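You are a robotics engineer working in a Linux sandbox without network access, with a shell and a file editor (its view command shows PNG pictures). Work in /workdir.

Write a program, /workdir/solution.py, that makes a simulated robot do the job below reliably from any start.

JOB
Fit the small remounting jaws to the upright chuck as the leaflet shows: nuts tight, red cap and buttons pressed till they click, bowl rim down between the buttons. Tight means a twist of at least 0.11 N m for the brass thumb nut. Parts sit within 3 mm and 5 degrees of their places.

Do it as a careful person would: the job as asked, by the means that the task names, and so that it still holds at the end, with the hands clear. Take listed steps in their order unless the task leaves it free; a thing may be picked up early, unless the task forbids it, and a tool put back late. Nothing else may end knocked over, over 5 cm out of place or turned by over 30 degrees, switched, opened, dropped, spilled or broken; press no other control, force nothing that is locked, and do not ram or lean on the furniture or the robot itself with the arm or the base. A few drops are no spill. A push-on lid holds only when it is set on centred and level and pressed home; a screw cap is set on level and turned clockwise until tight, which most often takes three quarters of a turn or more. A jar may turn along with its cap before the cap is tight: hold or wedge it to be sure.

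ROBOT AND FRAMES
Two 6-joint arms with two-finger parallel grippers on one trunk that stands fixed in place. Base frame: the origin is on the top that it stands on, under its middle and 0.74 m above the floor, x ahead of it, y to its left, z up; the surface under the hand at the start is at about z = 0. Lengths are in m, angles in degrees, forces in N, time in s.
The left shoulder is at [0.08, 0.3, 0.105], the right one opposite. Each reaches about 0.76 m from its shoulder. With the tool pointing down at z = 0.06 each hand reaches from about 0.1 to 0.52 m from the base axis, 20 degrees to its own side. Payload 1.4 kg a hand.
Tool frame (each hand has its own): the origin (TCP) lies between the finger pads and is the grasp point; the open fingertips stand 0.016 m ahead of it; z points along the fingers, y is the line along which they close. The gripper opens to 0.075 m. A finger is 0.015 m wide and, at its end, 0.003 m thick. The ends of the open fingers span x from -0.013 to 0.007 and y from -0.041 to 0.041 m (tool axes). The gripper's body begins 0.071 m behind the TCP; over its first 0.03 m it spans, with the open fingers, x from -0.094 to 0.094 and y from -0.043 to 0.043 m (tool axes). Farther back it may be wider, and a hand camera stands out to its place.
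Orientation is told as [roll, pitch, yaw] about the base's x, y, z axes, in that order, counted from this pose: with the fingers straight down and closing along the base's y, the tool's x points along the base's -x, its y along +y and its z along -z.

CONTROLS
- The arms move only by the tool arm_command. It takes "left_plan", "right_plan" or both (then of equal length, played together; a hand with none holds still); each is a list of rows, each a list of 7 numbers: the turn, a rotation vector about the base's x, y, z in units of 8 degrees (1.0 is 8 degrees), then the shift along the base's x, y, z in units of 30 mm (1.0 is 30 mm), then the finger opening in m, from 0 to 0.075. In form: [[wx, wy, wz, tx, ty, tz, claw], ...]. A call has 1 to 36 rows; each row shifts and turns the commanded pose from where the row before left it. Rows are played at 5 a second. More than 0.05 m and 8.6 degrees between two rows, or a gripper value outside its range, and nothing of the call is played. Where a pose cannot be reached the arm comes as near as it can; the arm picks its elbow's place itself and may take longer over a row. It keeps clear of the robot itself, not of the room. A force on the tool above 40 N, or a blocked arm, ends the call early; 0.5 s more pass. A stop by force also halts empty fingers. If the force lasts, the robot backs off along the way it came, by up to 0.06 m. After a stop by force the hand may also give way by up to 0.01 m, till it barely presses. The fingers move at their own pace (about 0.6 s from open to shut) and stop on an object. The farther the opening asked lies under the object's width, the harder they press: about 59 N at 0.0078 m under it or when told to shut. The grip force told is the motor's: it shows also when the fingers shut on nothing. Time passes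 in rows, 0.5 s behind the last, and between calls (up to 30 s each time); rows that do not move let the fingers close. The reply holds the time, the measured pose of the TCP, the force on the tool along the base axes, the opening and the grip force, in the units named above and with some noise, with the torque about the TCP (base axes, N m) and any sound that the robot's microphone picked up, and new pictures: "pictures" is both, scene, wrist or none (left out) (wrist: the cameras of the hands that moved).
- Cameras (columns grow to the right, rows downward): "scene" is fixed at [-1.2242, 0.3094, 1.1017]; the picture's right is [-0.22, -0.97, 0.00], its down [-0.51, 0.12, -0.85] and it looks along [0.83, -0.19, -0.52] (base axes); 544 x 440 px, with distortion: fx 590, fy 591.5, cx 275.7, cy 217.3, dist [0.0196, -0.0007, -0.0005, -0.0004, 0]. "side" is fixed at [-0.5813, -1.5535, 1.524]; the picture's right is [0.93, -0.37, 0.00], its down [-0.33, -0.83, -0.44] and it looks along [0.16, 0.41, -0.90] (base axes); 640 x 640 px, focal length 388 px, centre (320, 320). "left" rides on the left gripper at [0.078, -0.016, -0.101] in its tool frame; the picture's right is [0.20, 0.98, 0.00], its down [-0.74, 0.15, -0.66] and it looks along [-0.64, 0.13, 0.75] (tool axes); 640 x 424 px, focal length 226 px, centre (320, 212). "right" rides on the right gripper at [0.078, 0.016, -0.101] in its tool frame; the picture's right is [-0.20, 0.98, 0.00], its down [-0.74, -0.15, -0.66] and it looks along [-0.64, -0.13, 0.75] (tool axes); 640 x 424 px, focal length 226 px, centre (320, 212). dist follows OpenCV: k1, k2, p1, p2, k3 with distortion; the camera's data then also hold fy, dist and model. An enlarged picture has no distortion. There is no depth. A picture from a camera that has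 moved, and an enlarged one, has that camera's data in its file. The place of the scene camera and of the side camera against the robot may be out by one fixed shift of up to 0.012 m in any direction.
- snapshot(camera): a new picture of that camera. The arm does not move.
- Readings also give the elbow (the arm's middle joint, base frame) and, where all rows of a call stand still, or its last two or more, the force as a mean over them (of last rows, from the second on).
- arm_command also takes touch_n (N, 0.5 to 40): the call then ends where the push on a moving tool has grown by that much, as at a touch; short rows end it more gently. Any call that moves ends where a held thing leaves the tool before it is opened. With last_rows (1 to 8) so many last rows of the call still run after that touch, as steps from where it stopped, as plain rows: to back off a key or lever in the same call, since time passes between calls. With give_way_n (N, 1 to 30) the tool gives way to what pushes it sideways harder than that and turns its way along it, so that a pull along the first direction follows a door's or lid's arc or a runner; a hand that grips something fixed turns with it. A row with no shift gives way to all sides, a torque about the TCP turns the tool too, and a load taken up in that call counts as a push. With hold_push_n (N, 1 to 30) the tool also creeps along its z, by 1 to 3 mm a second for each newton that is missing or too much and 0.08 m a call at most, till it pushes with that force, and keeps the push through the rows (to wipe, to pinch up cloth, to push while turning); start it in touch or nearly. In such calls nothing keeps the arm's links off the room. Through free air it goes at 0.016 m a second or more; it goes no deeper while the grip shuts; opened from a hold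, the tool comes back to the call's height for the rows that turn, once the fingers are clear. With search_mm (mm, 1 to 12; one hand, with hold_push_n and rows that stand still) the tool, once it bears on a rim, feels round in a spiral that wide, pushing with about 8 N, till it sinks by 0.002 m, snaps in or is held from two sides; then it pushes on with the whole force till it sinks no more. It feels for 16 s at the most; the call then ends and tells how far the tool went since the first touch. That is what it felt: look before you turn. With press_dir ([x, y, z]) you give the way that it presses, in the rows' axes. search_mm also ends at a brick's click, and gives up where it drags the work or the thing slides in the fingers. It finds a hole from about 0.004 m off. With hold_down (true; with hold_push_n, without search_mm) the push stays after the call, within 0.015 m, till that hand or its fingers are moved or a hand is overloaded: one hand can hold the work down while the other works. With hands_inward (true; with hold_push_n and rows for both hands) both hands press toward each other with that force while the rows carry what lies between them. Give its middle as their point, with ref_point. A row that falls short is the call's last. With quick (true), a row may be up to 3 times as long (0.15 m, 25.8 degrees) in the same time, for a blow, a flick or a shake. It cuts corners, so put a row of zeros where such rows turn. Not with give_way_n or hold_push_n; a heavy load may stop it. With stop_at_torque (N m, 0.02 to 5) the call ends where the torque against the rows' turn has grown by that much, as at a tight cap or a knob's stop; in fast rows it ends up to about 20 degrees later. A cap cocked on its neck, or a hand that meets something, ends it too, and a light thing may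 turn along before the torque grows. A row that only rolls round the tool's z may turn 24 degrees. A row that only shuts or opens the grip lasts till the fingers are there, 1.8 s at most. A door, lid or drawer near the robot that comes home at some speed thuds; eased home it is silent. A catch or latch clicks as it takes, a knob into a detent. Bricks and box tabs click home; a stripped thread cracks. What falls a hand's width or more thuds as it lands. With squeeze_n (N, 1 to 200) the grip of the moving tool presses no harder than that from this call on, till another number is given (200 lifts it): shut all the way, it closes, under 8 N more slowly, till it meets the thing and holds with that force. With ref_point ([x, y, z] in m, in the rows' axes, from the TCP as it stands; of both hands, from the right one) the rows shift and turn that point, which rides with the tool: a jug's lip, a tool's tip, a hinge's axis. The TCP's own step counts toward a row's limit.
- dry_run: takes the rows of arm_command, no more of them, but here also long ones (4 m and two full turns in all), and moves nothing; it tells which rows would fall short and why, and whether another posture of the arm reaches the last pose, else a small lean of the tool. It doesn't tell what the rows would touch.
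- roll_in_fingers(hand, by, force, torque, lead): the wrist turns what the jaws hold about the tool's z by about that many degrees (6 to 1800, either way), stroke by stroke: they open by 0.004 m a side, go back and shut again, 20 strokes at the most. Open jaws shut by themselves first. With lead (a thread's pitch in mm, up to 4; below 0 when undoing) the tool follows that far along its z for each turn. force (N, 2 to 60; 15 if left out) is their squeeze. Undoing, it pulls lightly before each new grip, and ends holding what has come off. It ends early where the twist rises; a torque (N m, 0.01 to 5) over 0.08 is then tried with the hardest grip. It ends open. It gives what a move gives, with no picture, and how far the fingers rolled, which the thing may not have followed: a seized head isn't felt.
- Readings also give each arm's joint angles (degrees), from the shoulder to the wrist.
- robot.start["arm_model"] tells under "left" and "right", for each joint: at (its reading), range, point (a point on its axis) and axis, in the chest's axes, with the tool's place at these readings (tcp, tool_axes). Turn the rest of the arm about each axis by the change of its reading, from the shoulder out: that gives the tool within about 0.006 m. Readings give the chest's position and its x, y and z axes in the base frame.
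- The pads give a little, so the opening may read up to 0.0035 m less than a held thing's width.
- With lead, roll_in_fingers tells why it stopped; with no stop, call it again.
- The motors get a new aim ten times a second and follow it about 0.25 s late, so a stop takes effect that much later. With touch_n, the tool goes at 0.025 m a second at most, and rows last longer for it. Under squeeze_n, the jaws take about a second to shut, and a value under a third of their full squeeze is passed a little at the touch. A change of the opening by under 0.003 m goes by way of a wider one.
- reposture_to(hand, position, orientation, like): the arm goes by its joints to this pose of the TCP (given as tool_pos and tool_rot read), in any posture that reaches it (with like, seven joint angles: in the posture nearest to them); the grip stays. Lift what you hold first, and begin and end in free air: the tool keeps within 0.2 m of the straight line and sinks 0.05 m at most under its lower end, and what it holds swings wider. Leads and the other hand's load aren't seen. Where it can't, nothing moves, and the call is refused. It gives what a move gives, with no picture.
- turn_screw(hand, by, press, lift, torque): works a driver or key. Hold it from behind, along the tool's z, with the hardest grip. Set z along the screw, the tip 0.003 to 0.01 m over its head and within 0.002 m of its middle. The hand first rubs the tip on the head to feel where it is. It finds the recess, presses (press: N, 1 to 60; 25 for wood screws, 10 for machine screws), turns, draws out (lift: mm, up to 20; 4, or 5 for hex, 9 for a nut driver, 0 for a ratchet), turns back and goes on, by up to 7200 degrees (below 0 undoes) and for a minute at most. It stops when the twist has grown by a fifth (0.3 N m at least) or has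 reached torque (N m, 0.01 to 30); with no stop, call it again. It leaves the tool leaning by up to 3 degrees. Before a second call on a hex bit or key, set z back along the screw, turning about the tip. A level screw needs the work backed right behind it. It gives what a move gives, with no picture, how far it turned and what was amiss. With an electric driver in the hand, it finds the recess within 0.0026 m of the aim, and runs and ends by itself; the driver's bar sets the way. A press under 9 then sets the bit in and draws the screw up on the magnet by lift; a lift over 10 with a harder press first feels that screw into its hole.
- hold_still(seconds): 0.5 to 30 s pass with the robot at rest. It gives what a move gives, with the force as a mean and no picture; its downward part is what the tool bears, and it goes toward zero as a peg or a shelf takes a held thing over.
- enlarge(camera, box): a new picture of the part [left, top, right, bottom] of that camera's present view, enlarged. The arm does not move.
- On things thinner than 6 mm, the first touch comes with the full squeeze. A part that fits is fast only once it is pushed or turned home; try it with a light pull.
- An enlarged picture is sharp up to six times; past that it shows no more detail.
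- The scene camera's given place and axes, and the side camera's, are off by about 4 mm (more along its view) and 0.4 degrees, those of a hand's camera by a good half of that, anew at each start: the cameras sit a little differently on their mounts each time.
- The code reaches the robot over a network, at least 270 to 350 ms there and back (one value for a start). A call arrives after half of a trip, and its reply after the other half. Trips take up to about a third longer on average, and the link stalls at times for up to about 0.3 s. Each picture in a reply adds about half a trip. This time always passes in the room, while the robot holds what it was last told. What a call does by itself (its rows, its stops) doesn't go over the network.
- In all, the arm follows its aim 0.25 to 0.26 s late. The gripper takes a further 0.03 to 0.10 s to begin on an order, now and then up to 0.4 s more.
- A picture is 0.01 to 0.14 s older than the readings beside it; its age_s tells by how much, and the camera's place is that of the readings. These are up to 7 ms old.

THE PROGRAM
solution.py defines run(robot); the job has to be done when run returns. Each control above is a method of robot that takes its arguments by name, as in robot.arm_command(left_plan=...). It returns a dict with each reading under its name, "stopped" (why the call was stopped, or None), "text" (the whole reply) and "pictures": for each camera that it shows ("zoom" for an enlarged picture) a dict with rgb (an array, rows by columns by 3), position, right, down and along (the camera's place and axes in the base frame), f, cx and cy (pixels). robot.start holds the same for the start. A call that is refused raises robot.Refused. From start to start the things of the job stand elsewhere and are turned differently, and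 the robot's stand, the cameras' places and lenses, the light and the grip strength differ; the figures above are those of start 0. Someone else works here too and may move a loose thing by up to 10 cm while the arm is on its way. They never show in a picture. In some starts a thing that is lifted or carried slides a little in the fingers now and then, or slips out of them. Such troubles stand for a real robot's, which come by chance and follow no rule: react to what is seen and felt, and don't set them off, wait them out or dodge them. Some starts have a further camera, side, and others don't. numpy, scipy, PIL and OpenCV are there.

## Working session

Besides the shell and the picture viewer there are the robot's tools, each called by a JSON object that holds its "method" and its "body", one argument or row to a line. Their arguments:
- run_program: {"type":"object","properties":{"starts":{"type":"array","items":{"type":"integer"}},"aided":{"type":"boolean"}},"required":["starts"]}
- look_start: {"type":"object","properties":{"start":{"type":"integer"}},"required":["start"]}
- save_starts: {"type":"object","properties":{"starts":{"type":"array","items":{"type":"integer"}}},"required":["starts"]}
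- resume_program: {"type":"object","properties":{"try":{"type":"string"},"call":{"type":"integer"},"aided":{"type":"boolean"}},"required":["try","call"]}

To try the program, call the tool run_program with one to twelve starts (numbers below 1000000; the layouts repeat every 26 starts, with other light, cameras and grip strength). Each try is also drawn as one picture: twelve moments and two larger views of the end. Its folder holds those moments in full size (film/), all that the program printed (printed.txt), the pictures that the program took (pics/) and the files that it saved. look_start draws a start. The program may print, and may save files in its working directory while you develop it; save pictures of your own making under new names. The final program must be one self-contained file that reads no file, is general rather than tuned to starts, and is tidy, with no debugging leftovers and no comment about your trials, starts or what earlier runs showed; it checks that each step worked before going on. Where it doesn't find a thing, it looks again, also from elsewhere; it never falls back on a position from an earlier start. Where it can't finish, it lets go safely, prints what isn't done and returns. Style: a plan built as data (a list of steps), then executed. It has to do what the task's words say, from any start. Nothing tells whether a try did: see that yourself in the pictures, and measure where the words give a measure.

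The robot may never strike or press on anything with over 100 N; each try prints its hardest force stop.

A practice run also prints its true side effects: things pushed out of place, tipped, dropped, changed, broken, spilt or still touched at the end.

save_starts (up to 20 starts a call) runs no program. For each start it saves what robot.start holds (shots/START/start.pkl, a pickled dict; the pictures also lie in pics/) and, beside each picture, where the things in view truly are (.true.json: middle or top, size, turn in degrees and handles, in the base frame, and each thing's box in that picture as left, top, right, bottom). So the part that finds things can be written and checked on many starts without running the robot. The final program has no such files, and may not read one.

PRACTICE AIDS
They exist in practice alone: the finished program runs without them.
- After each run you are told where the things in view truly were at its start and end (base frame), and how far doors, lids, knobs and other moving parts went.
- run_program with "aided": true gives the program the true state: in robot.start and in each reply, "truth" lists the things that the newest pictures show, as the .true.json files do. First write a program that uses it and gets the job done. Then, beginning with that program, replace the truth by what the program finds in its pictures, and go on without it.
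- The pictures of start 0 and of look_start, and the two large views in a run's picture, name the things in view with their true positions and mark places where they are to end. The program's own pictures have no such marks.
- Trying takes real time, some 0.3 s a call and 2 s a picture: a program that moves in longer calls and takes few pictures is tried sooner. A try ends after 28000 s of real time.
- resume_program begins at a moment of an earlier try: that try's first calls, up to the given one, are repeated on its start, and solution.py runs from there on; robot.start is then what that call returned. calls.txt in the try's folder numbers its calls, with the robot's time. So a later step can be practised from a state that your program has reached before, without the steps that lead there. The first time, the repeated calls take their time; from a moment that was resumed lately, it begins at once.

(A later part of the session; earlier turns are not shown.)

```bash
cd /workdir && cat src/e_world.py src/f_routes.py
```

```text
# ---------------------------------------------------------------- what stands where

STOCK = {BOARD: 1, QUARTER: 4, BOWL: 1, CHUCK: 1, CAP: 1, NUT: 4, BUTTON: 8}
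SMALL = (CAP, NUT, BUTTON)
TURNS = {BOARD: np.arange(0, 180, 10) * DEG, QUARTER: np.arange(0, 360, 12) * DEG}
SIGHT = sizes(0.12, 0.12)
REACH = 0.68
LEANS_AT_REST = {CAP: (0, 61, 121), NUT: (46, 90, 135, 180), BUTTON: (45, 90, 135, 180), QUARTER: (), BOWL: ()}

# A fallen part rests on a level surface or is propped on something. For each case: how far it
# may be from the first guess, the doubt that is left after a fit, and how much less likely it is.
RESTS = [(sizes([1, 1, 12], [8, 8, 0.5]), sizes([1, 1, 0.01], 0.3), 0.0),
         (sizes(15, 10), sizes([4, 4, 0.01], [0.3, 0.3, 4]), 0.08)]


def ways_to_lie(shape):
    """Poses in which a part that has fallen may lie on a level surface, with its middle over the origin."""
    poses = [turn(2, yaw) @ turn(1, angle * DEG) @ turn(2, -yaw) @ shift(*-shape.middle)
             for angle in LEANS_AT_REST[shape] for yaw in (np.arange(0, 360, 30) * DEG if angle % 180 else [0])]
    return [raised(T, -carry(T, shape.points)[:, 2].min()) for T in poses]


class World:
    def __init__(self, robot):
        self.errors = Errors()
        self.hands = []
        self.hands += [Hand(robot, name, self.errors, self.hands) for name in HANDS]
        self.things = []
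        self.fitted = []
        self.last_seen = {}
        self.failures = []
        self.table = Grid(10 * MM)
        low, high = (extreme([hand.read[:2, 3] for hand in self.hands], axis=0) for extreme in (np.min, np.max))
        x, y, _ = np.moveaxis(self.table.points(), -1, 0)
        self.table.values[(x < high[0] + 0.03) & (y > low[1] - 0.08) & (y < high[1] + 0.08)] = 1

    def all_of(self, shape):
        return [thing for thing in self.things if thing.shape is shape]

    def on_chuck(self, shape):
        return [part for part in self.fitted if part.shape is shape]

    @property
    def chuck(self):
        return self.all_of(CHUCK)[0]

    def missing(self, shape):
        known = self.things + self.fitted + [hand.held for hand in self.hands if hand.held]
        return STOCK[shape] - sum(thing.shape is shape for thing in known)

    @staticmethod
    def on(board, thing):
        local = carry(inv(board.pose), thing.centre)
        return thing is not board and local[2] > BOARD_TOP and all(abs(local[:2]) < board.shape.points.max(0)[:2])

    def with_parts(self, thing):
        """The thing, and for the chuck all that is fitted to it."""
        return [thing] + [part.within(thing.pose) for part in self.fitted if thing.shape is CHUCK]

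    def everything(self, but=None):
        return [piece for thing in self.things if thing is not but for piece in self.with_parts(thing)]

    def around(self, hand, thing):
        """All that may hide the thing from this hand's camera."""
        eye = hand.camera[:3, 3]
        between = np.linspace(eye, thing.centre, 8)
        size = np.ptp(thing.shape.points[:, 1]) / 2 + 0.04 * (thing.shape is CHUCK) + 0.02
        return hand.body() + [other for other in self.everything(but=thing)
                              if apart(between, other.centre).min() < size + np.ptp(other.shape.points[:, 1]) / 2]

    def relief(self, but=None, plus=()):
        bases = [Thing(CHUCK_BASE, shift(*chuck.pose[:2, 3])) for chuck in self.all_of(CHUCK)]
        return Grid(2 * MM).pile(self.everything(but) + bases + list(plus))

    def unknown(self):
        """How deep each cell lies in the area where no table has been seen, and where a wall may stand."""
        free = (self.table.values > 0) | (Grid(self.table.cell).pile(self.everything()).values > 0)
        free |= ndimage.binary_closing(free, iterations=4)
        depth = Grid(self.table.cell)
        depth.values = ndimage.distance_transform_edt(~free) * depth.cell
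        return depth

    def add(self, thing, doubt):
        self.things.append(thing)
        self.errors.add(thing, doubt)

    def remove(self, thing):
        self.last_seen[thing.shape] = thing.centre
        self.things.remove(thing)
        self.errors.remove(thing)

    def look(self, hand, thing, stray=0.0, least=0.5, fewest=20):
        """Fits the thing in the hand's picture, which corrects the places of both. It may have strayed that far."""
        hand.see()
        errors, camera, pivot = self.errors, hand.camera, shift(*thing.centre)
        pieces, others, entries = self.with_parts(thing), self.around(hand, thing), errors.entries(thing)
        turns = thing.shape in TURNS or thing.shape is CHUCK or lean(thing.pose) > 20 * DEG
        errors.loosen(entries, np.array([0, 0, stray / 0.1 * turns, stray, stray, 0]))
        effect = np.zeros((6, len(errors.state)))
        effect[:, hand.entries] = -lever(thing.centre - hand.tool[:3, 3]) @ hand.effect(hand.read)
        effect[:, entries] = np.eye(6)

        def expected():
            return effect @ errors.spread @ effect.T + np.diag(SIGHT ** 2)

        prior, found = expected(), NO_FIT
        doubt = np.sqrt(np.diag(prior))
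        if doubt[3:5].max() < 1.5 * MM:
            found = fit(hand.pictures, camera, pieces, others, pivot, prior, FINE_REACHES)
        if found.quality < least + 0.1:
            count = min(int(doubt[2] / DEG), 18 if thing.shape is CHUCK else 6) * turns
            extent = np.clip(3 * doubt[3:5].max(), 10 * MM, 20 * MM if thing.shape in SMALL else 36 * MM)
            start = scan(hand.pictures[0], camera, pieces, others, pivot, extent, max(2 * MM, extent / 14),
                         np.arange(-count, count + 1) * 2.5 * DEG)
            surprise = np.maximum(norm(start[3:]) / 2 - doubt[3:5].max(), 0) * np.array([0, 0, 0, 1, 1, 1])
            wide = prior + np.diag(surprise ** 2)
            second = fit(hand.pictures, camera, pieces, others, pivot, wide, (5, 4) + FINE_REACHES, start)
            if second.quality > max(found.quality + 0.05, least):
                errors.loosen(hand.entries[-6:], surprise)
                prior, found = expected(), second
        if found.quality < least or found.count < fewest:
            return False
        errors.learn(effect, prior, found)
        for known in self.things:
            entries, pivot = errors.entries(known), shift(*known.centre)
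            known.pose = pivot @ twist(errors.state[entries]) @ inv(pivot) @ known.pose
            errors.state[entries] = 0
        return True

    def measure(self, hand, part, doubt):
        """Fits one part of those on the chuck by itself, after a look at the whole chuck."""
        frame = self.chuck.pose
        thing = part.within(frame)
        others = hand.body() + [other.within(frame) for other in self.fitted if other is not part]
        pivot = thing.pose @ shift(*part.shape.middle)
        found = fit(hand.pictures, hand.camera, [thing], others, pivot, np.diag(doubt ** 2), FINE_REACHES)
        if found.quality > 0.5 and found.count >= 15:
            part.pose = inv(frame) @ pivot @ twist(found.change) @ inv(pivot) @ thing.pose
        return found.quality > 0.5 and found.count >= 15

    def in_view(self, hand, thing):
        camera = hand.camera
        ahead = thing.centre - camera[:3, 3]
        return (0.03 < ahead @ camera[:3, 2] and norm(ahead) < 0.42
                and hand.pictures[0].inside(hand.pictures[0].project(camera, thing.centre), 10))

    def take_bearings(self, hand):
        """Fits the large things that show in the hand's picture."""
        hand.see()
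        for thing in [t for t in self.things if t.shape not in SMALL and self.in_view(hand, t)]:
            self.look(hand, thing, least=0.6)

    def doubles(self, thing):
        """Whether a like thing is already known at this one's place."""
        size = max(0.45 * np.ptp(thing.shape.points[:, 1]), 12 * MM)
        return any(other is not thing and other.shape is thing.shape and apart(other.centre, thing.centre) < size
                   for other in self.everything())

    def how_it_lies(self, hand, shape, spot, upright):
        """The pose near the spot in which a part that may have fallen matches best, and its doubt."""
        hand.see(carry(spot, box((-1, 1), (-1, 1), (0, 1)) / MM * np.ptp(shape.points, axis=0).max() * 0.7))
        others, matches = self.around(hand, Thing(shape, spot @ upright)), []
        for pose in [upright] + ways_to_lie(shape):
            thing = Thing(shape, spot @ pose)
            pivot = shift(*thing.centre)
            start = scan(hand.pictures[-1], hand.camera, [thing], others, pivot, 10 * MM, 2 * MM)
            for leeway, doubt, handicap in RESTS:
                found = fit(hand.pictures, hand.camera, [thing], others, pivot, np.diag(leeway ** 2),
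                            (5, 4) + FINE_REACHES, start)
                merit = found.quality * found.count / (found.count + 15) - handicap + 0.03 * (pose is upright)
                matches.append((merit, pivot @ twist(found.change) @ inv(pivot) @ thing.pose, doubt))
        return max(matches, key=lambda match: match[0])[1:]

    def find(self, hand, shape):
        """Seeks in the hand's picture the things of this shape that are missing."""
        picture, astray = hand.pictures[0], shape in self.last_seen and shape in LEANS_AT_REST
        alike = likeness(picture.tints() - hand.green, shape.tint)
        supports = [self.all_of(BOARD) if shape in SMALL else []]
        supports += [[thing for thing in self.everything() if thing.shape not in SMALL]] * astray
        floors = [Grid(3 * MM if shape in SMALL else 6 * MM).pile(things) for things in supports]
        places = np.unique(np.vstack([floor.tops() for floor in floors]), axis=0)
        places = places[(apart(places, hand.camera[:3, 3]) < 0.35)
                        & np.any([apart(places, h.foot) < REACH for h in self.hands], axis=0)]
        if astray:
            for thing in self.everything():
                places = places[~thing.hides(hand.camera[:3, 3], places + [0, 0, 12 * MM], -1 * MM)]
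        elif shape in (BUTTON, CAP):
            places = places[places[:, 2] > 0]
        upright = shift(-shape.middle[0], 0, CHUCK_TOP * (shape is CHUCK))
        similar = [thing for thing in self.everything() if norm(thing.shape.tint - shape.tint) < 0.3]
        blind = picture.cover(hand.camera, hand.body() + similar)
        seen_from, misses = hand.camera, 0
        for blot in blots(picture, seen_from, alike, blind, Thing(shape, upright), places, TURNS.get(shape, np.zeros(1))):
            corrected = hand.camera @ inv(seen_from) @ blot
            spot = level(*corrected[:2, 3], blot[2, 3], heading(corrected))
            thing, doubt = Thing(shape, spot @ upright), sizes([0.15, 0.15, 0.01], 0.3)
            if self.doubles(thing):
                continue
            if astray:
                thing.pose, doubt = self.how_it_lies(hand, shape, spot, upright)
            self.add(thing, doubt)
            whole = len(thing.edges(hand.camera[:3, 3]).points)
            seen = self.look(hand, thing, 0.1, 0.55, whole * (0.65 if shape is BOARD else 0.45))
            if not seen or self.doubles(thing):
                self.errors.remove(self.things.pop())
                misses += 1
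            if misses == 4 or self.missing(shape) == 0:
                break

    def take_stock(self, hand):
        """Learns what it can from the hand's picture: missing things, and where there is bare table."""
        hand.see()
        picture = hand.pictures[0]
        if hand.green is None:
            hand.green = table_tint(picture, picture.cover(hand.camera, hand.body()[:2]))
        if hand.green is None:
            return
        self.take_bearings(hand)
        for shape in STOCK:
            if self.missing(shape) > 0 and (shape not in SMALL or self.all_of(BOARD)):
                self.find(hand, shape)
        camera, points = hand.camera, self.table.points()
        pixels = picture.project(camera, points)
        shown = picture.inside(pixels) & (norm(points - camera[:3, 3], axis=-1) < 0.5)
        shown &= (points - camera[:3, 3]) @ camera[:3, 2] > 0.03
        tints = picture.sample(pixels, picture.tints()) - hand.green
        self.table.values[shown & (norm(tints[..., :2], axis=-1) < 0.09)] = 1
# ---------------------------------------------------------------- which hand takes what, and how

TIPS = np.array(FINGER_TIP) * MM


def grips(low, tilts=(-15, -5, 5, 12, 20, 27, 34, 41)):
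    """Tool poses round a part's axis, leaning by these angles, with the fingertips at this height in mm."""
    on_axis = np.array([-2, 0, 5])
    poses = [turn(1, -tilt * DEG) @ DOWN @ shift(*(-on_axis * MM)) for tilt in tilts]
    return np.array([raised(T, low * MM - carry(T, TIPS)[:, 2].min()) for T in poses])


# width: between the pads; entry: how high over its seat a part first touches;
# lead: the point that has to meet its mate; push: the presses in N that seat it.
Handling = namedtuple("Handling", "width grips spins entry lead push clicks")
ALL_ROUND = np.array([turn(2, a * DEG) for a in range(0, 360, 15)])
ACROSS_QUARTER = np.vstack([turn(2, a * DEG) @ shift(63 * MM) @ turn(2, side * DEG) @ grips(2)
                            for a in (0, -22, 22, -32, 32) for side in (90, -90)])
HANDLING = {
    CAP: Handling(13 * MM, grips(7), ALL_ROUND, 8 * MM, (0, 0, -8 * MM), (9, 14, 20, 27), True),
    QUARTER: Handling(59 * MM, ACROSS_QUARTER, np.eye(4)[None], STUD_HEIGHT, (STUD_RADIUS, 0, 0), (), False),
    NUT: Handling(21 * MM, grips(5), ALL_ROUND, STUD_HEIGHT - PLY, (0, 0, 0), (), False),
    BUTTON: Handling(16.5 * MM, grips(4), ALL_ROUND, 10 * MM, (0, 0, -10 * MM), (9, 14, 20, 27), True),
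    BOWL: Handling(43 * MM, grips(56), ALL_ROUND, 16 * MM, (0, 0, 0), (), False),
}
GRIP_ROOM, RELEASE_ROOM = 16 * MM, 9 * MM
FIRM_OVERHANG = 28.5 * MM  # A part that is gripped farther from its middle droops in the fingers.
FIRST_TURN, STROKE_STEP = ALL_ROUND[:-7:-1], 7.5 * DEG
ALL_LEANS = ALL_ROUND[:, None] @ np.array([turn(1, -tilt * DEG) @ DOWN for tilt in range(-35, 46, 5)])
SHOVE, SHUT = 55 * MM, 4 * MM
NEVER = 200.0

# The robot keeps its hands out of these rods (two ends and a radius in mm) round its mast and each arm's foot.
MAST = [((0, 0, 0), (0, 0, 8), 62), ((-7, 0, 30), (-146, 0, 500), 31)]
FOOT = [((0, -73, 21), (0, 73, 21), 48), ((0, 0, 0), (0, 0, 300), 52)]


def depth_in(rods, points):
    """How deep in mm the deepest of the points lies in the rods."""
    depths = []
    for start, end, radius in rods:
        along, offsets = np.subtract(end, start), points / MM - start
        nearest = np.clip(offsets @ along / (along @ along), 0, 1)[..., None] * along
        depths.append(radius - norm(offsets - nearest, axis=-1).min(-1))
    return np.max(depths, axis=0)


class Place:
    """Where a part is to go: a pose on the chuck, or on a part that is fitted to it."""

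    def __init__(self, pose, chuck, part=None):
        self.within, self.chuck, self.part = pose, chuck, part

    @property
    def pose(self):
        return self.chuck.pose @ (self.part.pose @ self.within if self.part else self.within)


Route = namedtuple("Route", "hand thing grip place strain")


class Planner:
    """Weighs tool poses by reach, by room for the gripper and by how well the camera sees."""

    def __init__(self, world, relief=None):
        self.world, self.relief, self.unknown = world, relief or world.relief(), world.unknown()
        self.fringe = Grid(self.relief.cell)
        self.fringe.values = ndimage.grey_dilation(self.relief.values, size=9)

    def costs(self, hand, poses, opening, rise, push=0, wary=0.3):
        q = hand.rough_angles(poses)
        room = np.minimum(joint_room(q), joint_room(hand.rough_angles(raised(poses, rise)))) / DEG
        cost, within = np.full(room.shape, NEVER), room > 1
        poses, q, room = poses[within], q[within], room[within]
        outline = hand_points(opening)
        points = carry(poses, outline)
        upper = points[:, outline[:, 2] < -20 * MM]
        sunk = (self.relief.at(points) - points[..., 2]).max(-1, initial=0) / MM
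        grazing = np.minimum((self.fringe.at(upper) - upper[..., 2] + 3 * MM).max(-1, initial=0) / MM, 25)
        elbow = SHOULDER_OUT + UPPER_ARM * np.sin(q[:, 1]) - 0.05
        elbow = hand.foot + ring(elbow, 0, q[:, 0])
        astray = np.maximum(self.unknown.at(points).max(-1, initial=0), self.unknown.at(elbow)) / MM
        crowded = [depth_in(FOOT, points - arm.foot * [1, 1, 0]) for arm in self.world.hands] + [depth_in(MAST, points)]
        crowded = np.maximum(np.max(crowded, axis=0) + 22, 0)
        failed = sum(np.exp(-(((q - angles) / (12 * DEG)) ** 2).sum(1))
                     for who, angles in self.world.failures if who is hand)
        tilt = np.arctan2(-poses[:, 2, 0], -poses[:, 2, 2]) / DEG
        overhang = -0.24 * np.sin(q[:, 1:4].sum(1)) - 0.044 * np.cos(q[:, 5])
        short = np.maximum(q[:, 3] + push * overhang / JOINT_STIFFNESS[3] - JOINT_HIGH[3], 0) / DEG
        stretched = np.maximum(-30 - q[:, 2] / DEG, 0)
        cost[within] = (np.maximum(7 - room, 0) + 25 * sunk + grazing + wary * astray + ((tilt - 8) / 14) ** 2 + short
                        + 15 * failed + (q[:, 5] / (80 * DEG)) ** 2 + (crowded / 6) ** 2 + (stretched / 10) ** 2)
        return np.minimum(cost, NEVER)

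    def taking(self, hand, thing):
        """The cost of each spin and grip for taking the thing."""
        how = HANDLING[thing.shape]
        return self.costs(hand, thing.pose @ how.spins[:, None] @ how.grips, min(how.width + GRIP_ROOM, WIDE_OPEN), 12 * MM)

    def putting(self, hand, shape, place, grips):
        """The cost of each spin and of each of these grips for putting a part in its place."""
        how = HANDLING[shape]
        costs = self.costs(hand, place.pose @ how.spins[:, None] @ grips, how.width + RELEASE_ROOM, how.entry + 7 * MM,
                           12 * how.clicks)
        return np.max([np.roll(costs, k, axis=0) for k in range(len(FIRST_TURN) * (shape is NUT) + 1)], axis=0)

    def putting_held(self, hand, place):
        return self.putting(hand, hand.held.shape, place, inv(hand.held.pose)[None])

    def table(self, shape, things, places):
        """The cost for each thing, place, hand and grip. With None for a place, that of the taking alone."""
        hands, grips = self.world.hands, HANDLING[shape].grips
        overhang = apart(grips[:, :3, 3], shape.middle)
        takes = np.array([[self.taking(hand, thing).min(0) for hand in hands] for thing in things])
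        puts = np.array([[self.putting(hand, shape, place, grips).min(0) + NEVER * (overhang > FIRM_OVERHANG) if place
                          else 0 * overhang for hand in hands] for place in places])
        return np.minimum(takes[:, None] + puts + (overhang / (22 * MM)) ** 4, NEVER)

    def route_of(self, thing, place, costs):
        index, grip = np.unravel_index(costs.argmin(), costs.shape)
        hand, how = self.world.hands[index], HANDLING[thing.shape]
        takes = self.taking(hand, thing)[:, grip]
        return Route(hand, thing, how.spins[takes.argmin()] @ how.grips[grip], place, takes.min())

    def outlook(self, thing, seat, things, seats):
        """What the other parts would cost once this one is in this seat."""
        things, seats = [t for t in things if t is not thing], [s for s in seats if s is not seat]
        if not things or not seats:
            return 0.0
        later = Planner(self.world, self.world.relief(but=thing, plus=[Thing(thing.shape, seat.pose)]))
        best = later.table(thing.shape, things, seats).min((2, 3))
        return best[linear_sum_assignment(best)].sum()

    def route(self, shape, seats, detour):
        """The move to a seat that leaves the other parts easiest. Its strain is the cost of the taking.

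        A part that has fallen over comes first. It gets no place yet, nor does a part
        that is easier by the cost of a detour to just take than to take to a seat.
        """
        things = self.world.all_of(shape)
        for thing in things:
            if shape in SMALL and lean(thing.pose) > 20 * DEG:
                return self.righting(thing, seats)
        costs, takes = np.split(self.table(shape, things, seats + [None]), [len(seats)], axis=1)
        best = costs.min((2, 3))
        if best.min() >= min(takes.min() + detour, NEVER):
            i = takes.min((1, 2, 3)).argmin()
            return self.route_of(things[i], None, takes[i, 0])
        pairs = np.ndindex(best.shape) if shape is QUARTER else zip(*linear_sum_assignment(best))
        totals = {(i, j): best[i, j] + self.outlook(things[i], seats[j], things, seats)
                  + 30 * apart(things[i].centre, self.world.chuck.centre) for i, j in pairs if best[i, j] < NEVER}
        i, j = min(totals, key=totals.get)
        return self.route_of(things[i], seats[j], costs[i, j])

    def righting(self, thing, seats):
        """How to take a small part that has fallen over: so that it can go to a seat, or else from its upper side."""
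        shape, axis, hands = thing.shape, thing.pose[:3, 2], self.world.hands
        middle = level(*carry(thing.pose, (0, 0, 12 * MM)), np.arctan2(axis[1], axis[0]))
        poses = (middle @ ALL_LEANS @ shift(z=-9 * MM)).reshape(-1, 4, 4)
        poses = poses[abs(poses[:, :3, 1] @ axis) < 0.15]
        floor = max(carry(thing.pose, shape.points)[:, 2].min(), 0) + 2 * MM
        poses[:, 2, 3] += np.maximum(floor - carry(poses, TIPS)[..., 2].min(-1), 0)
        grips, askew = inv(thing.pose) @ poses, np.arccos(np.clip(-poses[:, :3, 2] @ axis, -1, 1)) / DEG
        takes = np.array([self.costs(hand, poses, HANDLING[shape].width + GRIP_ROOM, 12 * MM) for hand in hands])
        puts = [np.min([self.putting(hand, shape, seat, grips).min(0) for seat in seats], axis=0) for hand in hands]
        totals = takes + np.minimum(puts, 20 + askew) + NEVER * (takes == NEVER)
        index, best = np.unravel_index(totals.argmin(), totals.shape)
        return Route(hands[index], thing, grips[best], None, takes[index, best])

    def shove(self, thing):
        """A hand and the first and last pose of its shut fingers, to push a thing over the table to a roomier place."""
        shape, hands = thing.shape, self.world.hands
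        without, own = Planner(self.world, self.world.relief(but=thing)), Grid(2 * MM).pile([thing])
        tools = ALL_LEANS @ shift(z=-TIPS[:, 2].max())
        tools[..., 2, 3] -= carry(tools, TIPS)[..., 2].min(-1) - 3.5 * MM
        steps, options = np.arange(80) * MM, [(NEVER / 2, None)]
        for way in ALL_ROUND[:, :3, 0]:
            there = Thing(shape, level(*(thing.pose[:3, 3] + way * SHOVE)[:2], 0, heading(thing.pose)))
            if without.relief.at(carry(there.pose, shape.points)).max() > 0:
                continue
            later = np.sort([without.taking(hand, there) for hand in hands], axis=None)[:12].mean()
            behind = steps[own.at(thing.centre - way * steps[:, None]) > 0].max() + 16 * MM
            first = shift(*(thing.centre - way * behind)[:2]) @ tools
            last = shift(*way * (SHOVE + 12 * MM)) @ first
            for hand in hands:
                costs = np.maximum(self.costs(hand, first, SHUT, 12 * MM), without.costs(hand, last, SHUT, 12 * MM))
                best = np.unravel_index(costs.argmin(), costs.shape)
                options.append((costs[best] + later, (hand, first[best], last[best])))
        return min(options, key=lambda option: option[0])[1]

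    def seat_for(self, hand, seats, detour):
        """The best seat for what the hand holds, unless the hold isn't firm or a detour costs less."""
        costs = [self.putting_held(hand, seat).min() for seat in seats]
        return seats[np.argmin(costs)] if hand.firm and min(costs) < detour else None

    def stopover(self, hand):
        """The tool's pose for setting down on bare table what it holds, as near to upright as may be."""
        shape, hands, points = hand.held.shape, self.world.hands, self.unknown.points()
        bare = (self.relief.at(points) == 0) & (self.unknown.values == 0) & (points[..., 0] > 0.08)
        bare &= np.all([apart(points, arm.foot) > 0.1 for arm in hands], axis=0)
        room = ndimage.distance_transform_edt(bare) * self.unknown.cell
        spots = points[::4, ::4][room[::4, ::4] > np.ptp(shape.points[:, 1]) / 2 + 25 * MM]
        spots = spots[np.argsort(np.max([apart(spots, arm.foot) for arm in hands], axis=0))[:30]]
        if len(spots):
            poses = np.array([shift(*spot) for spot in spots])[:, None, None] @ ALL_LEANS @ shift(*-hand.held.centre)
            load = np.vstack([TIPS, carry(hand.held.pose, shape.points)])
            poses[..., 2, 3] -= carry(poses[0], load)[..., 2].min(-1) - 0.1 * MM
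            costs = self.costs(hand, poses, HANDLING[shape].width + RELEASE_ROOM, 30 * MM)
            leans = np.arccos(np.clip((poses @ hand.held.pose)[..., 2, 2], -1, 1)) / DEG
            taking_anew = np.minimum(costs[..., :1] + costs[..., -1:], 60) / 2 * (leans > 45)
            best = np.unravel_index((costs + leans + taking_anew).argmin(), costs.shape)
            if costs[best] < NEVER / 2:
                return poses[best]
        raise Trouble(f"there is no room to set a {shape.name} down")

    def stroke(self, pose):
        """The hand, the grip and the run of spins that turn a nut at this pose farthest clockwise."""
        spins = np.array([turn(2, -a) for a in np.arange(0, 4 * np.pi, STROKE_STEP)])
        how, options = HANDLING[NUT], []
        for hand in self.world.hands:
            costs = self.costs(hand, pose @ spins[:, None] @ how.grips, how.width + GRIP_ROOM, 4 * MM)
            for grip, column in zip(how.grips, costs.T):
                runs, count = ndimage.label(column < 20)
                for run in (runs == i + 1 for i in range(count)):
                    options.append((1 / (1 + column[run].mean() / 6) * run.sum(), hand, spins[run] @ grip))
        if not options:
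            raise Trouble("no hand can turn a nut")
        return max(options, key=lambda option: option[0])[1:]

    def view(self, point, side):
        """A hand and a pose from which its camera sees the point, from the given side if it can."""
        looks = np.array([turn(1, -tilt * DEG) @ DOWN @ shift(-5 * MM, 0, -0.15) for tilt in (0, 15, 30, 45)])
        poses = shift(*point) @ ALL_ROUND[:, None] @ looks
        costs = np.array([self.costs(hand, poses, WIDE_OPEN, 0, wary=2) + 4 * abs(hand.rough_angles(poses)[..., 5] - side)
                          for hand in self.world.hands])
        index, spin, look = np.unravel_index(costs.argmin(), costs.shape)
        return (self.world.hands[index], poses[spin, look]) if costs.min() < 20 else (None, None)
```

```bash
cd /workdir && cat src/g_skills.py src/h_plan.py
```

```text
# ---------------------------------------------------------------- what the hands do

SURVEY = {"left": [[-25, 12, -17, -16, 0, 9], [3, -9, -5, -15, -5, 91], [-14, -14, 5, -11, -4, 110],
                   [-46, -14, 6, -12, -3, 42]],
          "right": [[-6, -7, -3, -9, 3, -61], [37, -22, 3, -11, 7, -87], [43, -17, 16, -8, 0, 8],
                    [-13, -19, 17, -8, 1, -23]]}
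SPOTS = box((150, 330, 500), np.arange(-700, 701, 200), [0])
PARKED = np.array([0, -10, -45, -50, 0, 0]) * DEG
PECKS = np.array([[0, 0], [0, 0], [1, 0], [-1, 0], [0, 1], [0, -1], [2, 0], [-2, 0]]) * 0.9 * MM
THREAD_START, PITCH = 6 * MM, 1 * MM
NUT_SQUEEZE, NUT_OPEN, SNUG, TIGHT = 50, 40 * MM, 0.12, 0.17
PATIENCE = 25
DETOUR_COSTS = (40, 40, 50, 70, 100, 140, 190)


class Fitter:
    def __init__(self, robot):
        self.world = World(robot)
        self.refusal = robot.Refused
        self.goal = None

    # -- getting about

    def lifted(self, hand, pose, floor):
        """The pose raised till hand and load are above the floor, leaning outward as far as the arm then needs."""
        points = hand_points(hand.claw)
        if hand.held:
            points = np.vstack([points, carry(hand.held.pose, hand.held.shape.points)])
        outward = np.cross(unit((pose[:3, 3] - hand.foot) * [1, 1, 0]), [0, 0, 1])
        options = [moved(pose, np.r_[outward * pitch * DEG, 0, 0, 0]) for pitch in range(0, 48, 3)]
        options = np.array([raised(T, max(floor - carry(T, points)[:, 2].min(), 0)) for T in options])
        return options[np.minimum(joint_room(hand.rough_angles(options)), DEG).argmax()]

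    def way(self, hand, pose):
        """Aims that lead up, over everything on the table and down to the pose."""
        floor = max(self.world.relief().values.max(), CHUCK_TOP + STUD_HEIGHT) + 22 * MM
        floor += 40 * MM * (not hand.firm)
        start, end = (self.lifted(hand, T, floor) for T in (hand.tool, pose))
        middle = tool_pose(hand.foot, hand.rough_angles(np.array([start, end])).mean(0))
        middle[:3, 3] = (start[:3, 3] + end[:3, 3]) / 2
        farthest_back = min(*hand.rough_angles(np.array([start, end]))[:, 1], -12 * DEG)
        while apart(middle[:3, 3], hand.foot) < 0.2 or hand.rough_angles(middle)[1] < farthest_back:
            middle[:2, 3] += 10 * MM * unit(middle[:2, 3] - hand.foot[:2])
        start, middle, end, pose = map(hand.reading_at, (start, self.lifted(hand, middle, floor), end, pose))
        return (hand.line(hand.aim, start, 25 * MM) + [start] + hand.swing(start, middle) + hand.swing(middle, end)
                + [end] + hand.line(end, pose, 25 * MM))

    def park(self, hand):
        if abs(hand.q - PARKED).max() > 10 * DEG:
            hand.play(self.way(hand, tool_pose(hand.foot, PARKED)))

    def clear_for(self, hand):
        for other in self.world.hands:
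            if other is not hand:
                self.park(other)

    def visit(self, hand, pose):
        """Goes to the pose and takes stock from there."""
        self.goal, hand.claw = (hand, hand.angles_at(pose)), WIDE_OPEN
        self.clear_for(hand)
        aims = self.way(hand, pose)
        hand.play(aims + aims[-1:] * 2, pictures="wrist")
        self.world.take_stock(hand)

    def hover(self, hand, pose, height):
        """Comes to rest over the pose, if the way down to it is open too, and takes a picture."""
        self.goal = hand, hand.angles_at(pose)
        self.clear_for(hand)
        aims = self.way(hand, self.lifted(hand, raised(pose, height), 0))
        inward = unit((hand.foot - pose[:3, 3]) * [1, 1, 0]) * 4 * MM
        hand.rehearse(aims, hand.reading_at(shift(*inward) @ pose))
        hand.settle(aims, pictures="wrist")

    def rise(self, hand, height, **options):
        hand.steer(hand.straight(self.lifted(hand, raised(hand.tool, height), 0)), **options)

    def approach(self, hand, pose):
        """Brings the open fingers from near by to the pose."""
        for allowance in (1, 1, 1.2, 1.5, 2, 2.5):
            if norm(gap(hand.tool, pose) / sizes(3, [2.5, 2.5, 1.2])) < allowance:
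                return
            hand.steer(hand.straight(pose))
        raise Trouble(f"the {hand.name} hand doesn't get to its place")

    # -- finding things

    def survey(self):
        for hand in self.world.hands:
            hand.set_camera()
            self.world.take_stock(hand)
        for hand, pose in self.lookouts():
            self.attempt(self.visit, hand, pose)
        for shape in STOCK:
            self.search(shape)

    def lookouts(self):
        return [(hand, tool_pose(hand.foot, np.array(angles) * DEG))
                for hand in self.world.hands for angles in SURVEY[hand.name]]

    def search(self, shape):
        """Looks round till no part of this shape is missing: where one was last known, then all over."""
        world = self.world
        if shape in SMALL:
            self.search(BOARD)
        spots = [world.last_seen[shape]] if shape in world.last_seen else []
        spots += [board.centre for board in world.all_of(BOARD) if shape in SMALL]
        near = (Planner(world).view(spot, side * DEG) for spot in spots for side in (0, 80, -80))
        middle = np.mean(spots or [thing.centre for thing in world.things] or [SPOTS.mean(0)], axis=0)
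        far = (Planner(world).view(spot, 0) for spot in sorted(SPOTS, key=lambda spot: apart(spot, middle)))
        views = itertools.chain(near, far, self.lookouts())
        while world.missing(shape) > 0:
            hand, pose = next(views, (None, NEVER))
            if pose is NEVER:
                raise GiveUp(f"a {shape.name} is nowhere to be seen")
            if hand and not hand.held:
                self.attempt(self.visit, hand, pose)

    def sight(self, hand, thing, stray):
        """Fits a loose thing and what stands round it. What is not where it was is forgotten."""
        world = self.world
        hand.see(carry(thing.pose, thing.shape.points))
        boards = [board for board in world.all_of(BOARD) if world.on(board, thing)]
        lost = [board for board in boards if not world.look(hand, board, stray / 2)]
        if not world.look(hand, thing, stray):
            for gone in {thing, *lost, *(t for board in lost for t in world.things if world.on(board, t))}:
                world.remove(gone)
            world.take_stock(hand)
            raise Trouble(f"a {thing.shape.name} is not where it was")
        near = [t for t in world.things if t.shape in SMALL and t is not thing and world.in_view(hand, t)]
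        for other in sorted(near, key=lambda t: apart(t.centre, thing.centre))[:4 * bool(boards)]:
            world.look(hand, other, 0.1 * MM, least=0.65)

    # -- taking and putting

    def pick(self, hand, thing, grip):
        world, how = self.world, HANDLING[thing.shape]
        planned = thing.pose
        hand.claw = min(how.width + GRIP_ROOM, WIDE_OPEN)
        self.hover(hand, thing.pose @ grip, 30 * MM)
        self.sight(hand, thing, 2 * MM)
        if norm(gap(planned @ grip, thing.pose @ grip) / sizes(8, 20)) > 1:
            raise Trouble(f"a {thing.shape.name} has been moved")
        self.approach(hand, thing.pose @ grip)
        hand.grip(0, squeeze_n=200, pictures="wrist")
        if abs(hand.opening - how.width) > 4 * MM:
            raise Trouble(f"the fingers missed a {thing.shape.name}")
        hand.see(carry(thing.pose, thing.shape.points))
        seen = world.look(hand, thing, 1 * MM, fewest=10)
        hand.held_first = inv(hand.tool) @ thing.pose
        if not seen:
            hand.held_first = shift(y=-carry(hand.held_first, grip[:3, 3])[1]) @ hand.held_first
        hand.held = Thing(thing.shape, hand.held_first)
        hand.firm = apart(grip[:3, 3], thing.shape.middle) <= FIRM_OVERHANG
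        world.remove(thing)
        self.rise(hand, 18 * MM)

    def shove(self, thing):
        """Pushes a part that is hard to take along the table, if there is a way. It is then to be found anew."""
        on_table = carry(thing.pose, thing.shape.points)[:, 2].min() < 8 * MM and thing.centre[2] < BOARD_TOP
        plan = on_table and Planner(self.world).shove(thing)
        if not plan:
            return False
        hand, first, last = plan
        planned, hand.claw = thing.centre, WIDE_OPEN
        self.hover(hand, first, 40 * MM)
        self.sight(hand, thing, 2 * MM)
        if apart(thing.centre, planned) > 12 * MM:
            raise Trouble(f"a {thing.shape.name} has been moved")
        hand.grip(SHUT)
        self.approach(hand, shift(*(thing.centre - planned)[:2]) @ first)
        self.world.remove(thing)
        self.world.last_seen[thing.shape] = last[:3, 3] * [1, 1, 0]
        hand.drive(hand.straight(last))
        self.rise(hand, 40 * MM)
        return True

    def take_aim(self, hand, place):
        """Fits the held part and what it is to go on, in one picture."""
        world, shape = self.world, hand.held.shape
        near = shape.middle + box((-22, 22), (-22, 22), (-10, 10))
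        hand.see(np.vstack([carry(hand.tool @ hand.held.pose, shape.points), carry(shift(*place.pose[:3, 3]), near)]))
        hand.check_hold()
        if not world.look(hand, world.chuck, least=0.4):
            raise Trouble("the chuck doesn't show as it should")
        if place.part:
            world.measure(hand, place.part, sizes([0.1, 0.1, 0.2], [0.2, 0.2, 0.1]))

    def line_up(self, hand, place, spin, offset):
        """Turns the wrist till the shoulder alone would bring the part onto its mate. Gives the shoulder's turn."""
        how = HANDLING[hand.held.shape]
        for tries_left in range(4, -1, -1):
            self.take_aim(hand, place)
            seat, part = place.pose @ spin, hand.tool @ hand.held.pose
            lead, mouth = carry(part, how.lead), carry(raised(seat, how.entry), how.lead)
            J = lever(lead - hand.tool[:3, 3]) @ jacobian(hand.foot, hand.q)
            shoulder = (mouth[2] - lead[2]) / J[5, 1]
            aside = carry(turn(2, hand.q[0]), [*offset, 0])
            miss = np.r_[gap(seat, part)[2], (lead + J[3:, 1] * shoulder - mouth - aside)[:2]]
            if norm(miss[1:]) > 20 * MM:
                raise Trouble(f"a {hand.held.shape.name} doesn't get over its place")
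            used = slice(0 if len(how.spins) == 1 else 1, 3)
            if not tries_left or norm((miss / [0.7 * DEG, 0.45 * MM, 0.45 * MM])[used]) < 1:
                return np.eye(6)[1] * (shoulder - 3 * MM / J[5, 1])
            turns = np.linalg.solve(J[2:5][used, 3:6 - used.start], miss[used])
            hand.steer([hand.q - np.r_[0, 0, 0, turns, 0][:6]], pictures="wrist")

    def put(self, hand, place):
        """Brings the held part into its place, makes sure that it is in, and lets go."""
        shape, how = hand.held.shape, HANDLING[hand.held.shape]
        spin = how.spins[Planner(self.world).putting_held(hand, place).argmin()]
        rest = THREAD_START * (shape is NUT)

        def over(height, turned=np.eye(4)):
            return raised(place.pose @ spin @ turned, height) @ inv(hand.held.pose)

        def height():
            return carry(inv(place.pose @ spin) @ hand.tool @ hand.held.pose, how.lead)[2] - how.lead[2] - rest

        def pull(pose):
            hand.press(pose, -5)
            if height() > 3 * MM:
                raise Trouble(f"a {shape.name} doesn't hold in its place")

        self.hover(hand, over(0), how.entry + 18 * MM)
        self.take_aim(hand, place)
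        hand.clicked = False
        for offset in PECKS:
            hand.steer(hand.straight(over(how.entry + 5 * MM)), pictures="wrist")
            dip = self.line_up(hand, place, spin, offset)
            hand.drive([hand.q + dip * share for share in (0.4, 0.7, 1)])
            hand.press(over(rest), 3)
            if 3.5 * MM < height() < how.entry - 2 * MM:
                hand.press(over(rest), 7)
            if height() < 3.5 * MM:
                break
            hand.relax()
        else:
            raise Trouble(f"a {shape.name} doesn't go into its place")
        if how.clicks:
            for force in how.push:
                if not hand.clicked:
                    hand.press(over(0), force)
            if not hand.clicked:
                pull(over(0))
        if rest:
            if height() < -3 * MM:
                self.set_down(hand)
                raise Trouble("a nut doesn't meet its thread")
            hand.follow([over(rest, turned) for turned in FIRST_TURN], 3)
            pull(over(rest, FIRST_TURN[-1]))
        self.let_go(hand)

    def set_down(self, hand):
        """Sets the held part down on bare table, where it can be found and taken anew."""
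        pose = Planner(self.world).stopover(hand)
        self.world.last_seen[hand.held.shape] = pose[:3, 3]
        self.hover(hand, pose, 55 * MM)
        self.world.take_bearings(hand)
        hand.press(pose, 3)
        self.let_go(hand)
        self.world.take_stock(hand)

    def let_go(self, hand):
        hand.relax()
        width = HANDLING[hand.held.shape].width
        hand.held, hand.firm = None, True
        hand.grip(min(width + RELEASE_ROOM, WIDE_OPEN))
        self.rise(hand, 30 * MM, pictures="wrist")

    def confirm(self, hand, part):
        """Tells whether the part shows where it was fitted."""
        world, seat = self.world, part.pose
        hand.see(carry(world.chuck.pose @ seat, part.shape.points))
        world.look(hand, world.chuck, least=0.4)
        if not world.measure(hand, part, sizes(3, 1)):
            return False
        return norm(part.centre - carry(seat, part.shape.middle)) < 3 * MM and lean(part.pose) < 7 * DEG

    def tighten(self, nut):
        """Spins the nut down stroke by stroke, then turns it slowly till it holds against the full twist."""
        world = self.world
        seat = Place(level(*nut.pose[:2, 3], PLY), world.chuck)
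        hand, stroke = Planner(world).stroke(seat.pose)
        hand.claw, snug = NUT_OPEN, False
        self.hover(hand, seat.pose @ stroke[0], 25 * MM)
        hand.see(carry(seat.pose, NUT.points))
        if not world.look(hand, world.chuck, least=0.35):
            raise Trouble("the chuck doesn't show as it should")
        for _ in range(int(1.5 * THREAD_START / PITCH * 2 * np.pi / STROKE_STEP / len(stroke)) + 4):
            poses = raised(seat.pose @ stroke, nut.pose[2, 3] - PLY)
            self.approach(hand, poses[0])
            hand.grip(0, squeeze_n=NUT_SQUEEZE)
            if abs(hand.opening - HANDLING[NUT].width) > 3 * MM:
                raise Trouble("the fingers missed a nut")
            if snug:
                reply = hand.follow(poses[1:6], 1, stop_at_torque=TIGHT)
            else:
                reply = hand.follow(poses[:0:-3][::-1], 1, stop_at_torque=SNUG, quick=True)
            resisted = "torque" in (reply["stopped"] or "")
            reached = np.argmin([norm(gap(pose, hand.tool)[:3]) for pose in poses])
            nut.pose = shift(*nut.pose[:2, 3], max(nut.pose[2, 3] - PITCH * reached * STROKE_STEP / (2 * np.pi), PLY))
            if reply["stopped"]:
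                hand.relax()
            hand.grip(NUT_OPEN)
            if snug and resisted:
                break
            snug = resisted
            hand.follow(poses[:max(reached, 1):3][::-1], 0, quick=True)
        else:
            raise Trouble("a nut doesn't get tight")
        self.rise(hand, 30 * MM, pictures="wrist")
        nut.pose = seat.within
        for quarter in world.on_chuck(QUARTER):
            if apart(quarter.centre, nut.centre) < 25 * MM:
                quarter.pose = turn(2, heading(quarter.pose))
        if not self.confirm(hand, nut):
            raise Trouble("a nut isn't down on its quarter")

    # -- the steps of the job

    def attempt(self, action, *arguments):
        """Tells whether the action ran without trouble."""
        try:
            action(*arguments)
        except (Trouble, self.refusal) as trouble:
            print("Trouble:", trouble)
            self.recover()
            return False
        return True

    def persist(self, action, *arguments):
        if not any(self.attempt(action, *arguments) for _ in range(PATIENCE)):
            raise GiveUp("the trouble doesn't go away")

    def recover(self):
        """Marks the posture that failed, and brings what is known of the fingers up to date."""
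        self.world.failures += [self.goal] * bool(self.goal)
        self.goal = None
        for hand in self.world.hands:
            with contextlib.suppress(Trouble):
                hand.relax()
                if hand.held:
                    hand.see(carry(hand.tool @ hand.held.pose, hand.held.shape.points))
                    hand.check_hold()
            if hand.held and hand.opening < HANDLING[hand.held.shape].width - 5 * MM:
                self.world.last_seen[hand.held.shape] = hand.tool[:3, 3] * [1, 1, 0]
                hand.held, hand.firm = None, True
            if not hand.held and hand.claw == 0:
                with contextlib.suppress(Trouble):
                    hand.grip(min(hand.opening + GRIP_ROOM, WIDE_OPEN))

    def find_all(self):
        self.persist(self.survey)

    def fetch(self, shape, seats):
        """Gets a part into a hand, held so that it can go to one of the seats. Gives the hand and the seat."""
        world = self.world
        for detour in DETOUR_COSTS:
            hand, place = next((hand for hand in world.hands if hand.held), None), None
            if not hand:
                self.search(shape)
                hand, thing, grip, place, strain = Planner(world).route(shape, seats, detour)
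                if strain > detour and self.shove(thing):
                    continue
                if strain == NEVER:
                    world.remove(thing)
                    raise Trouble(f"no hand can take a {shape.name}")
                self.pick(hand, thing, grip)
            place = place or Planner(world).seat_for(hand, seats, detour)
            if place:
                return hand, place
            self.set_down(hand)
        raise GiveUp(f"a {shape.name} can't be brought to its place")

    def fill_seat(self, shape, seats):
        """Fits one part, and strikes its seat off the list."""
        world = self.world
        hand, place = self.fetch(shape, seats)
        self.put(hand, place)
        part = Thing(shape, raised(inv(world.chuck.pose) @ place.pose, THREAD_START * (shape is NUT)))
        world.fitted.append(part)
        if not self.confirm(hand, part) and shape not in SMALL:
            world.fitted.remove(part)
            world.add(part.within(world.chuck.pose), sizes(2, 3))
            raise Trouble(f"a {shape.name} doesn't sit in its place")
        seats.remove(place)

    def fit_parts(self, shape, seats):
        seats = seats(self.world)
        while seats:
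            self.persist(self.fill_seat, shape, seats)

    def tighten_nuts(self):
        for nut in self.world.on_chuck(NUT):
            self.persist(self.tighten, nut)

    def stand_clear(self):
        """Puts down what a hand still holds, and takes both hands away."""
        for hand in self.world.hands:
            if hand.held:
                self.set_down(hand)
            self.park(hand)


# ---------------------------------------------------------------- the job

def on_chuck(poses):
    return lambda world: [Place(pose, world.chuck) for pose in poses]


def on_quarters(poses):
    return lambda world: [Place(pose, world.chuck, quarter) for quarter in world.on_chuck(QUARTER) for pose in poses]


JAWS = [turn(2, a * DEG) for a in (0, 90, 180, 270)]
STUDS = [jaw @ shift(STUD_RADIUS, 0, PLY) for jaw in JAWS]
OUTERMOST_HOLES = [turn(2, side * BUTTON_ANGLE) @ shift(BUTTON_RADIUS, 0, PLY) for side in (1, -1)]

Step = namedtuple("Step", "words action arguments")
PLAN = [
    Step("find the chuck and all the parts", Fitter.find_all, ()),
    Step("press the red cap into the bore", Fitter.fit_parts, (CAP, on_chuck([shift(z=-BORE_DEPTH)]))),
    Step("set the four quarters on their studs and pins", Fitter.fit_parts, (QUARTER, on_chuck(JAWS))),
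    Step("start the four thumb nuts on the studs", Fitter.fit_parts, (NUT, on_chuck(STUDS))),
    Step("screw the nuts tight", Fitter.tighten_nuts, ()),
    Step("press the eight buttons into the outermost holes", Fitter.fit_parts, (BUTTON, on_quarters(OUTERMOST_HOLES))),
    Step("set the bowl rim down between the buttons", Fitter.fit_parts, (BOWL, on_chuck([shift(z=PLY)]))),
]


def run(robot):
    fitter = Fitter(robot)
    for index, step in enumerate(PLAN):
        try:
            step.action(fitter, *step.arguments)
        except GiveUp as reason:
            print(f"Gave up: {reason}. Not done:", "; ".join(left.words for left in PLAN[index:]))
            break
    else:
        print("All steps are done.")
    try:
        fitter.persist(fitter.stand_clear)
    except GiveUp as reason:
        print(f"The hands aren't clear: {reason}")
```

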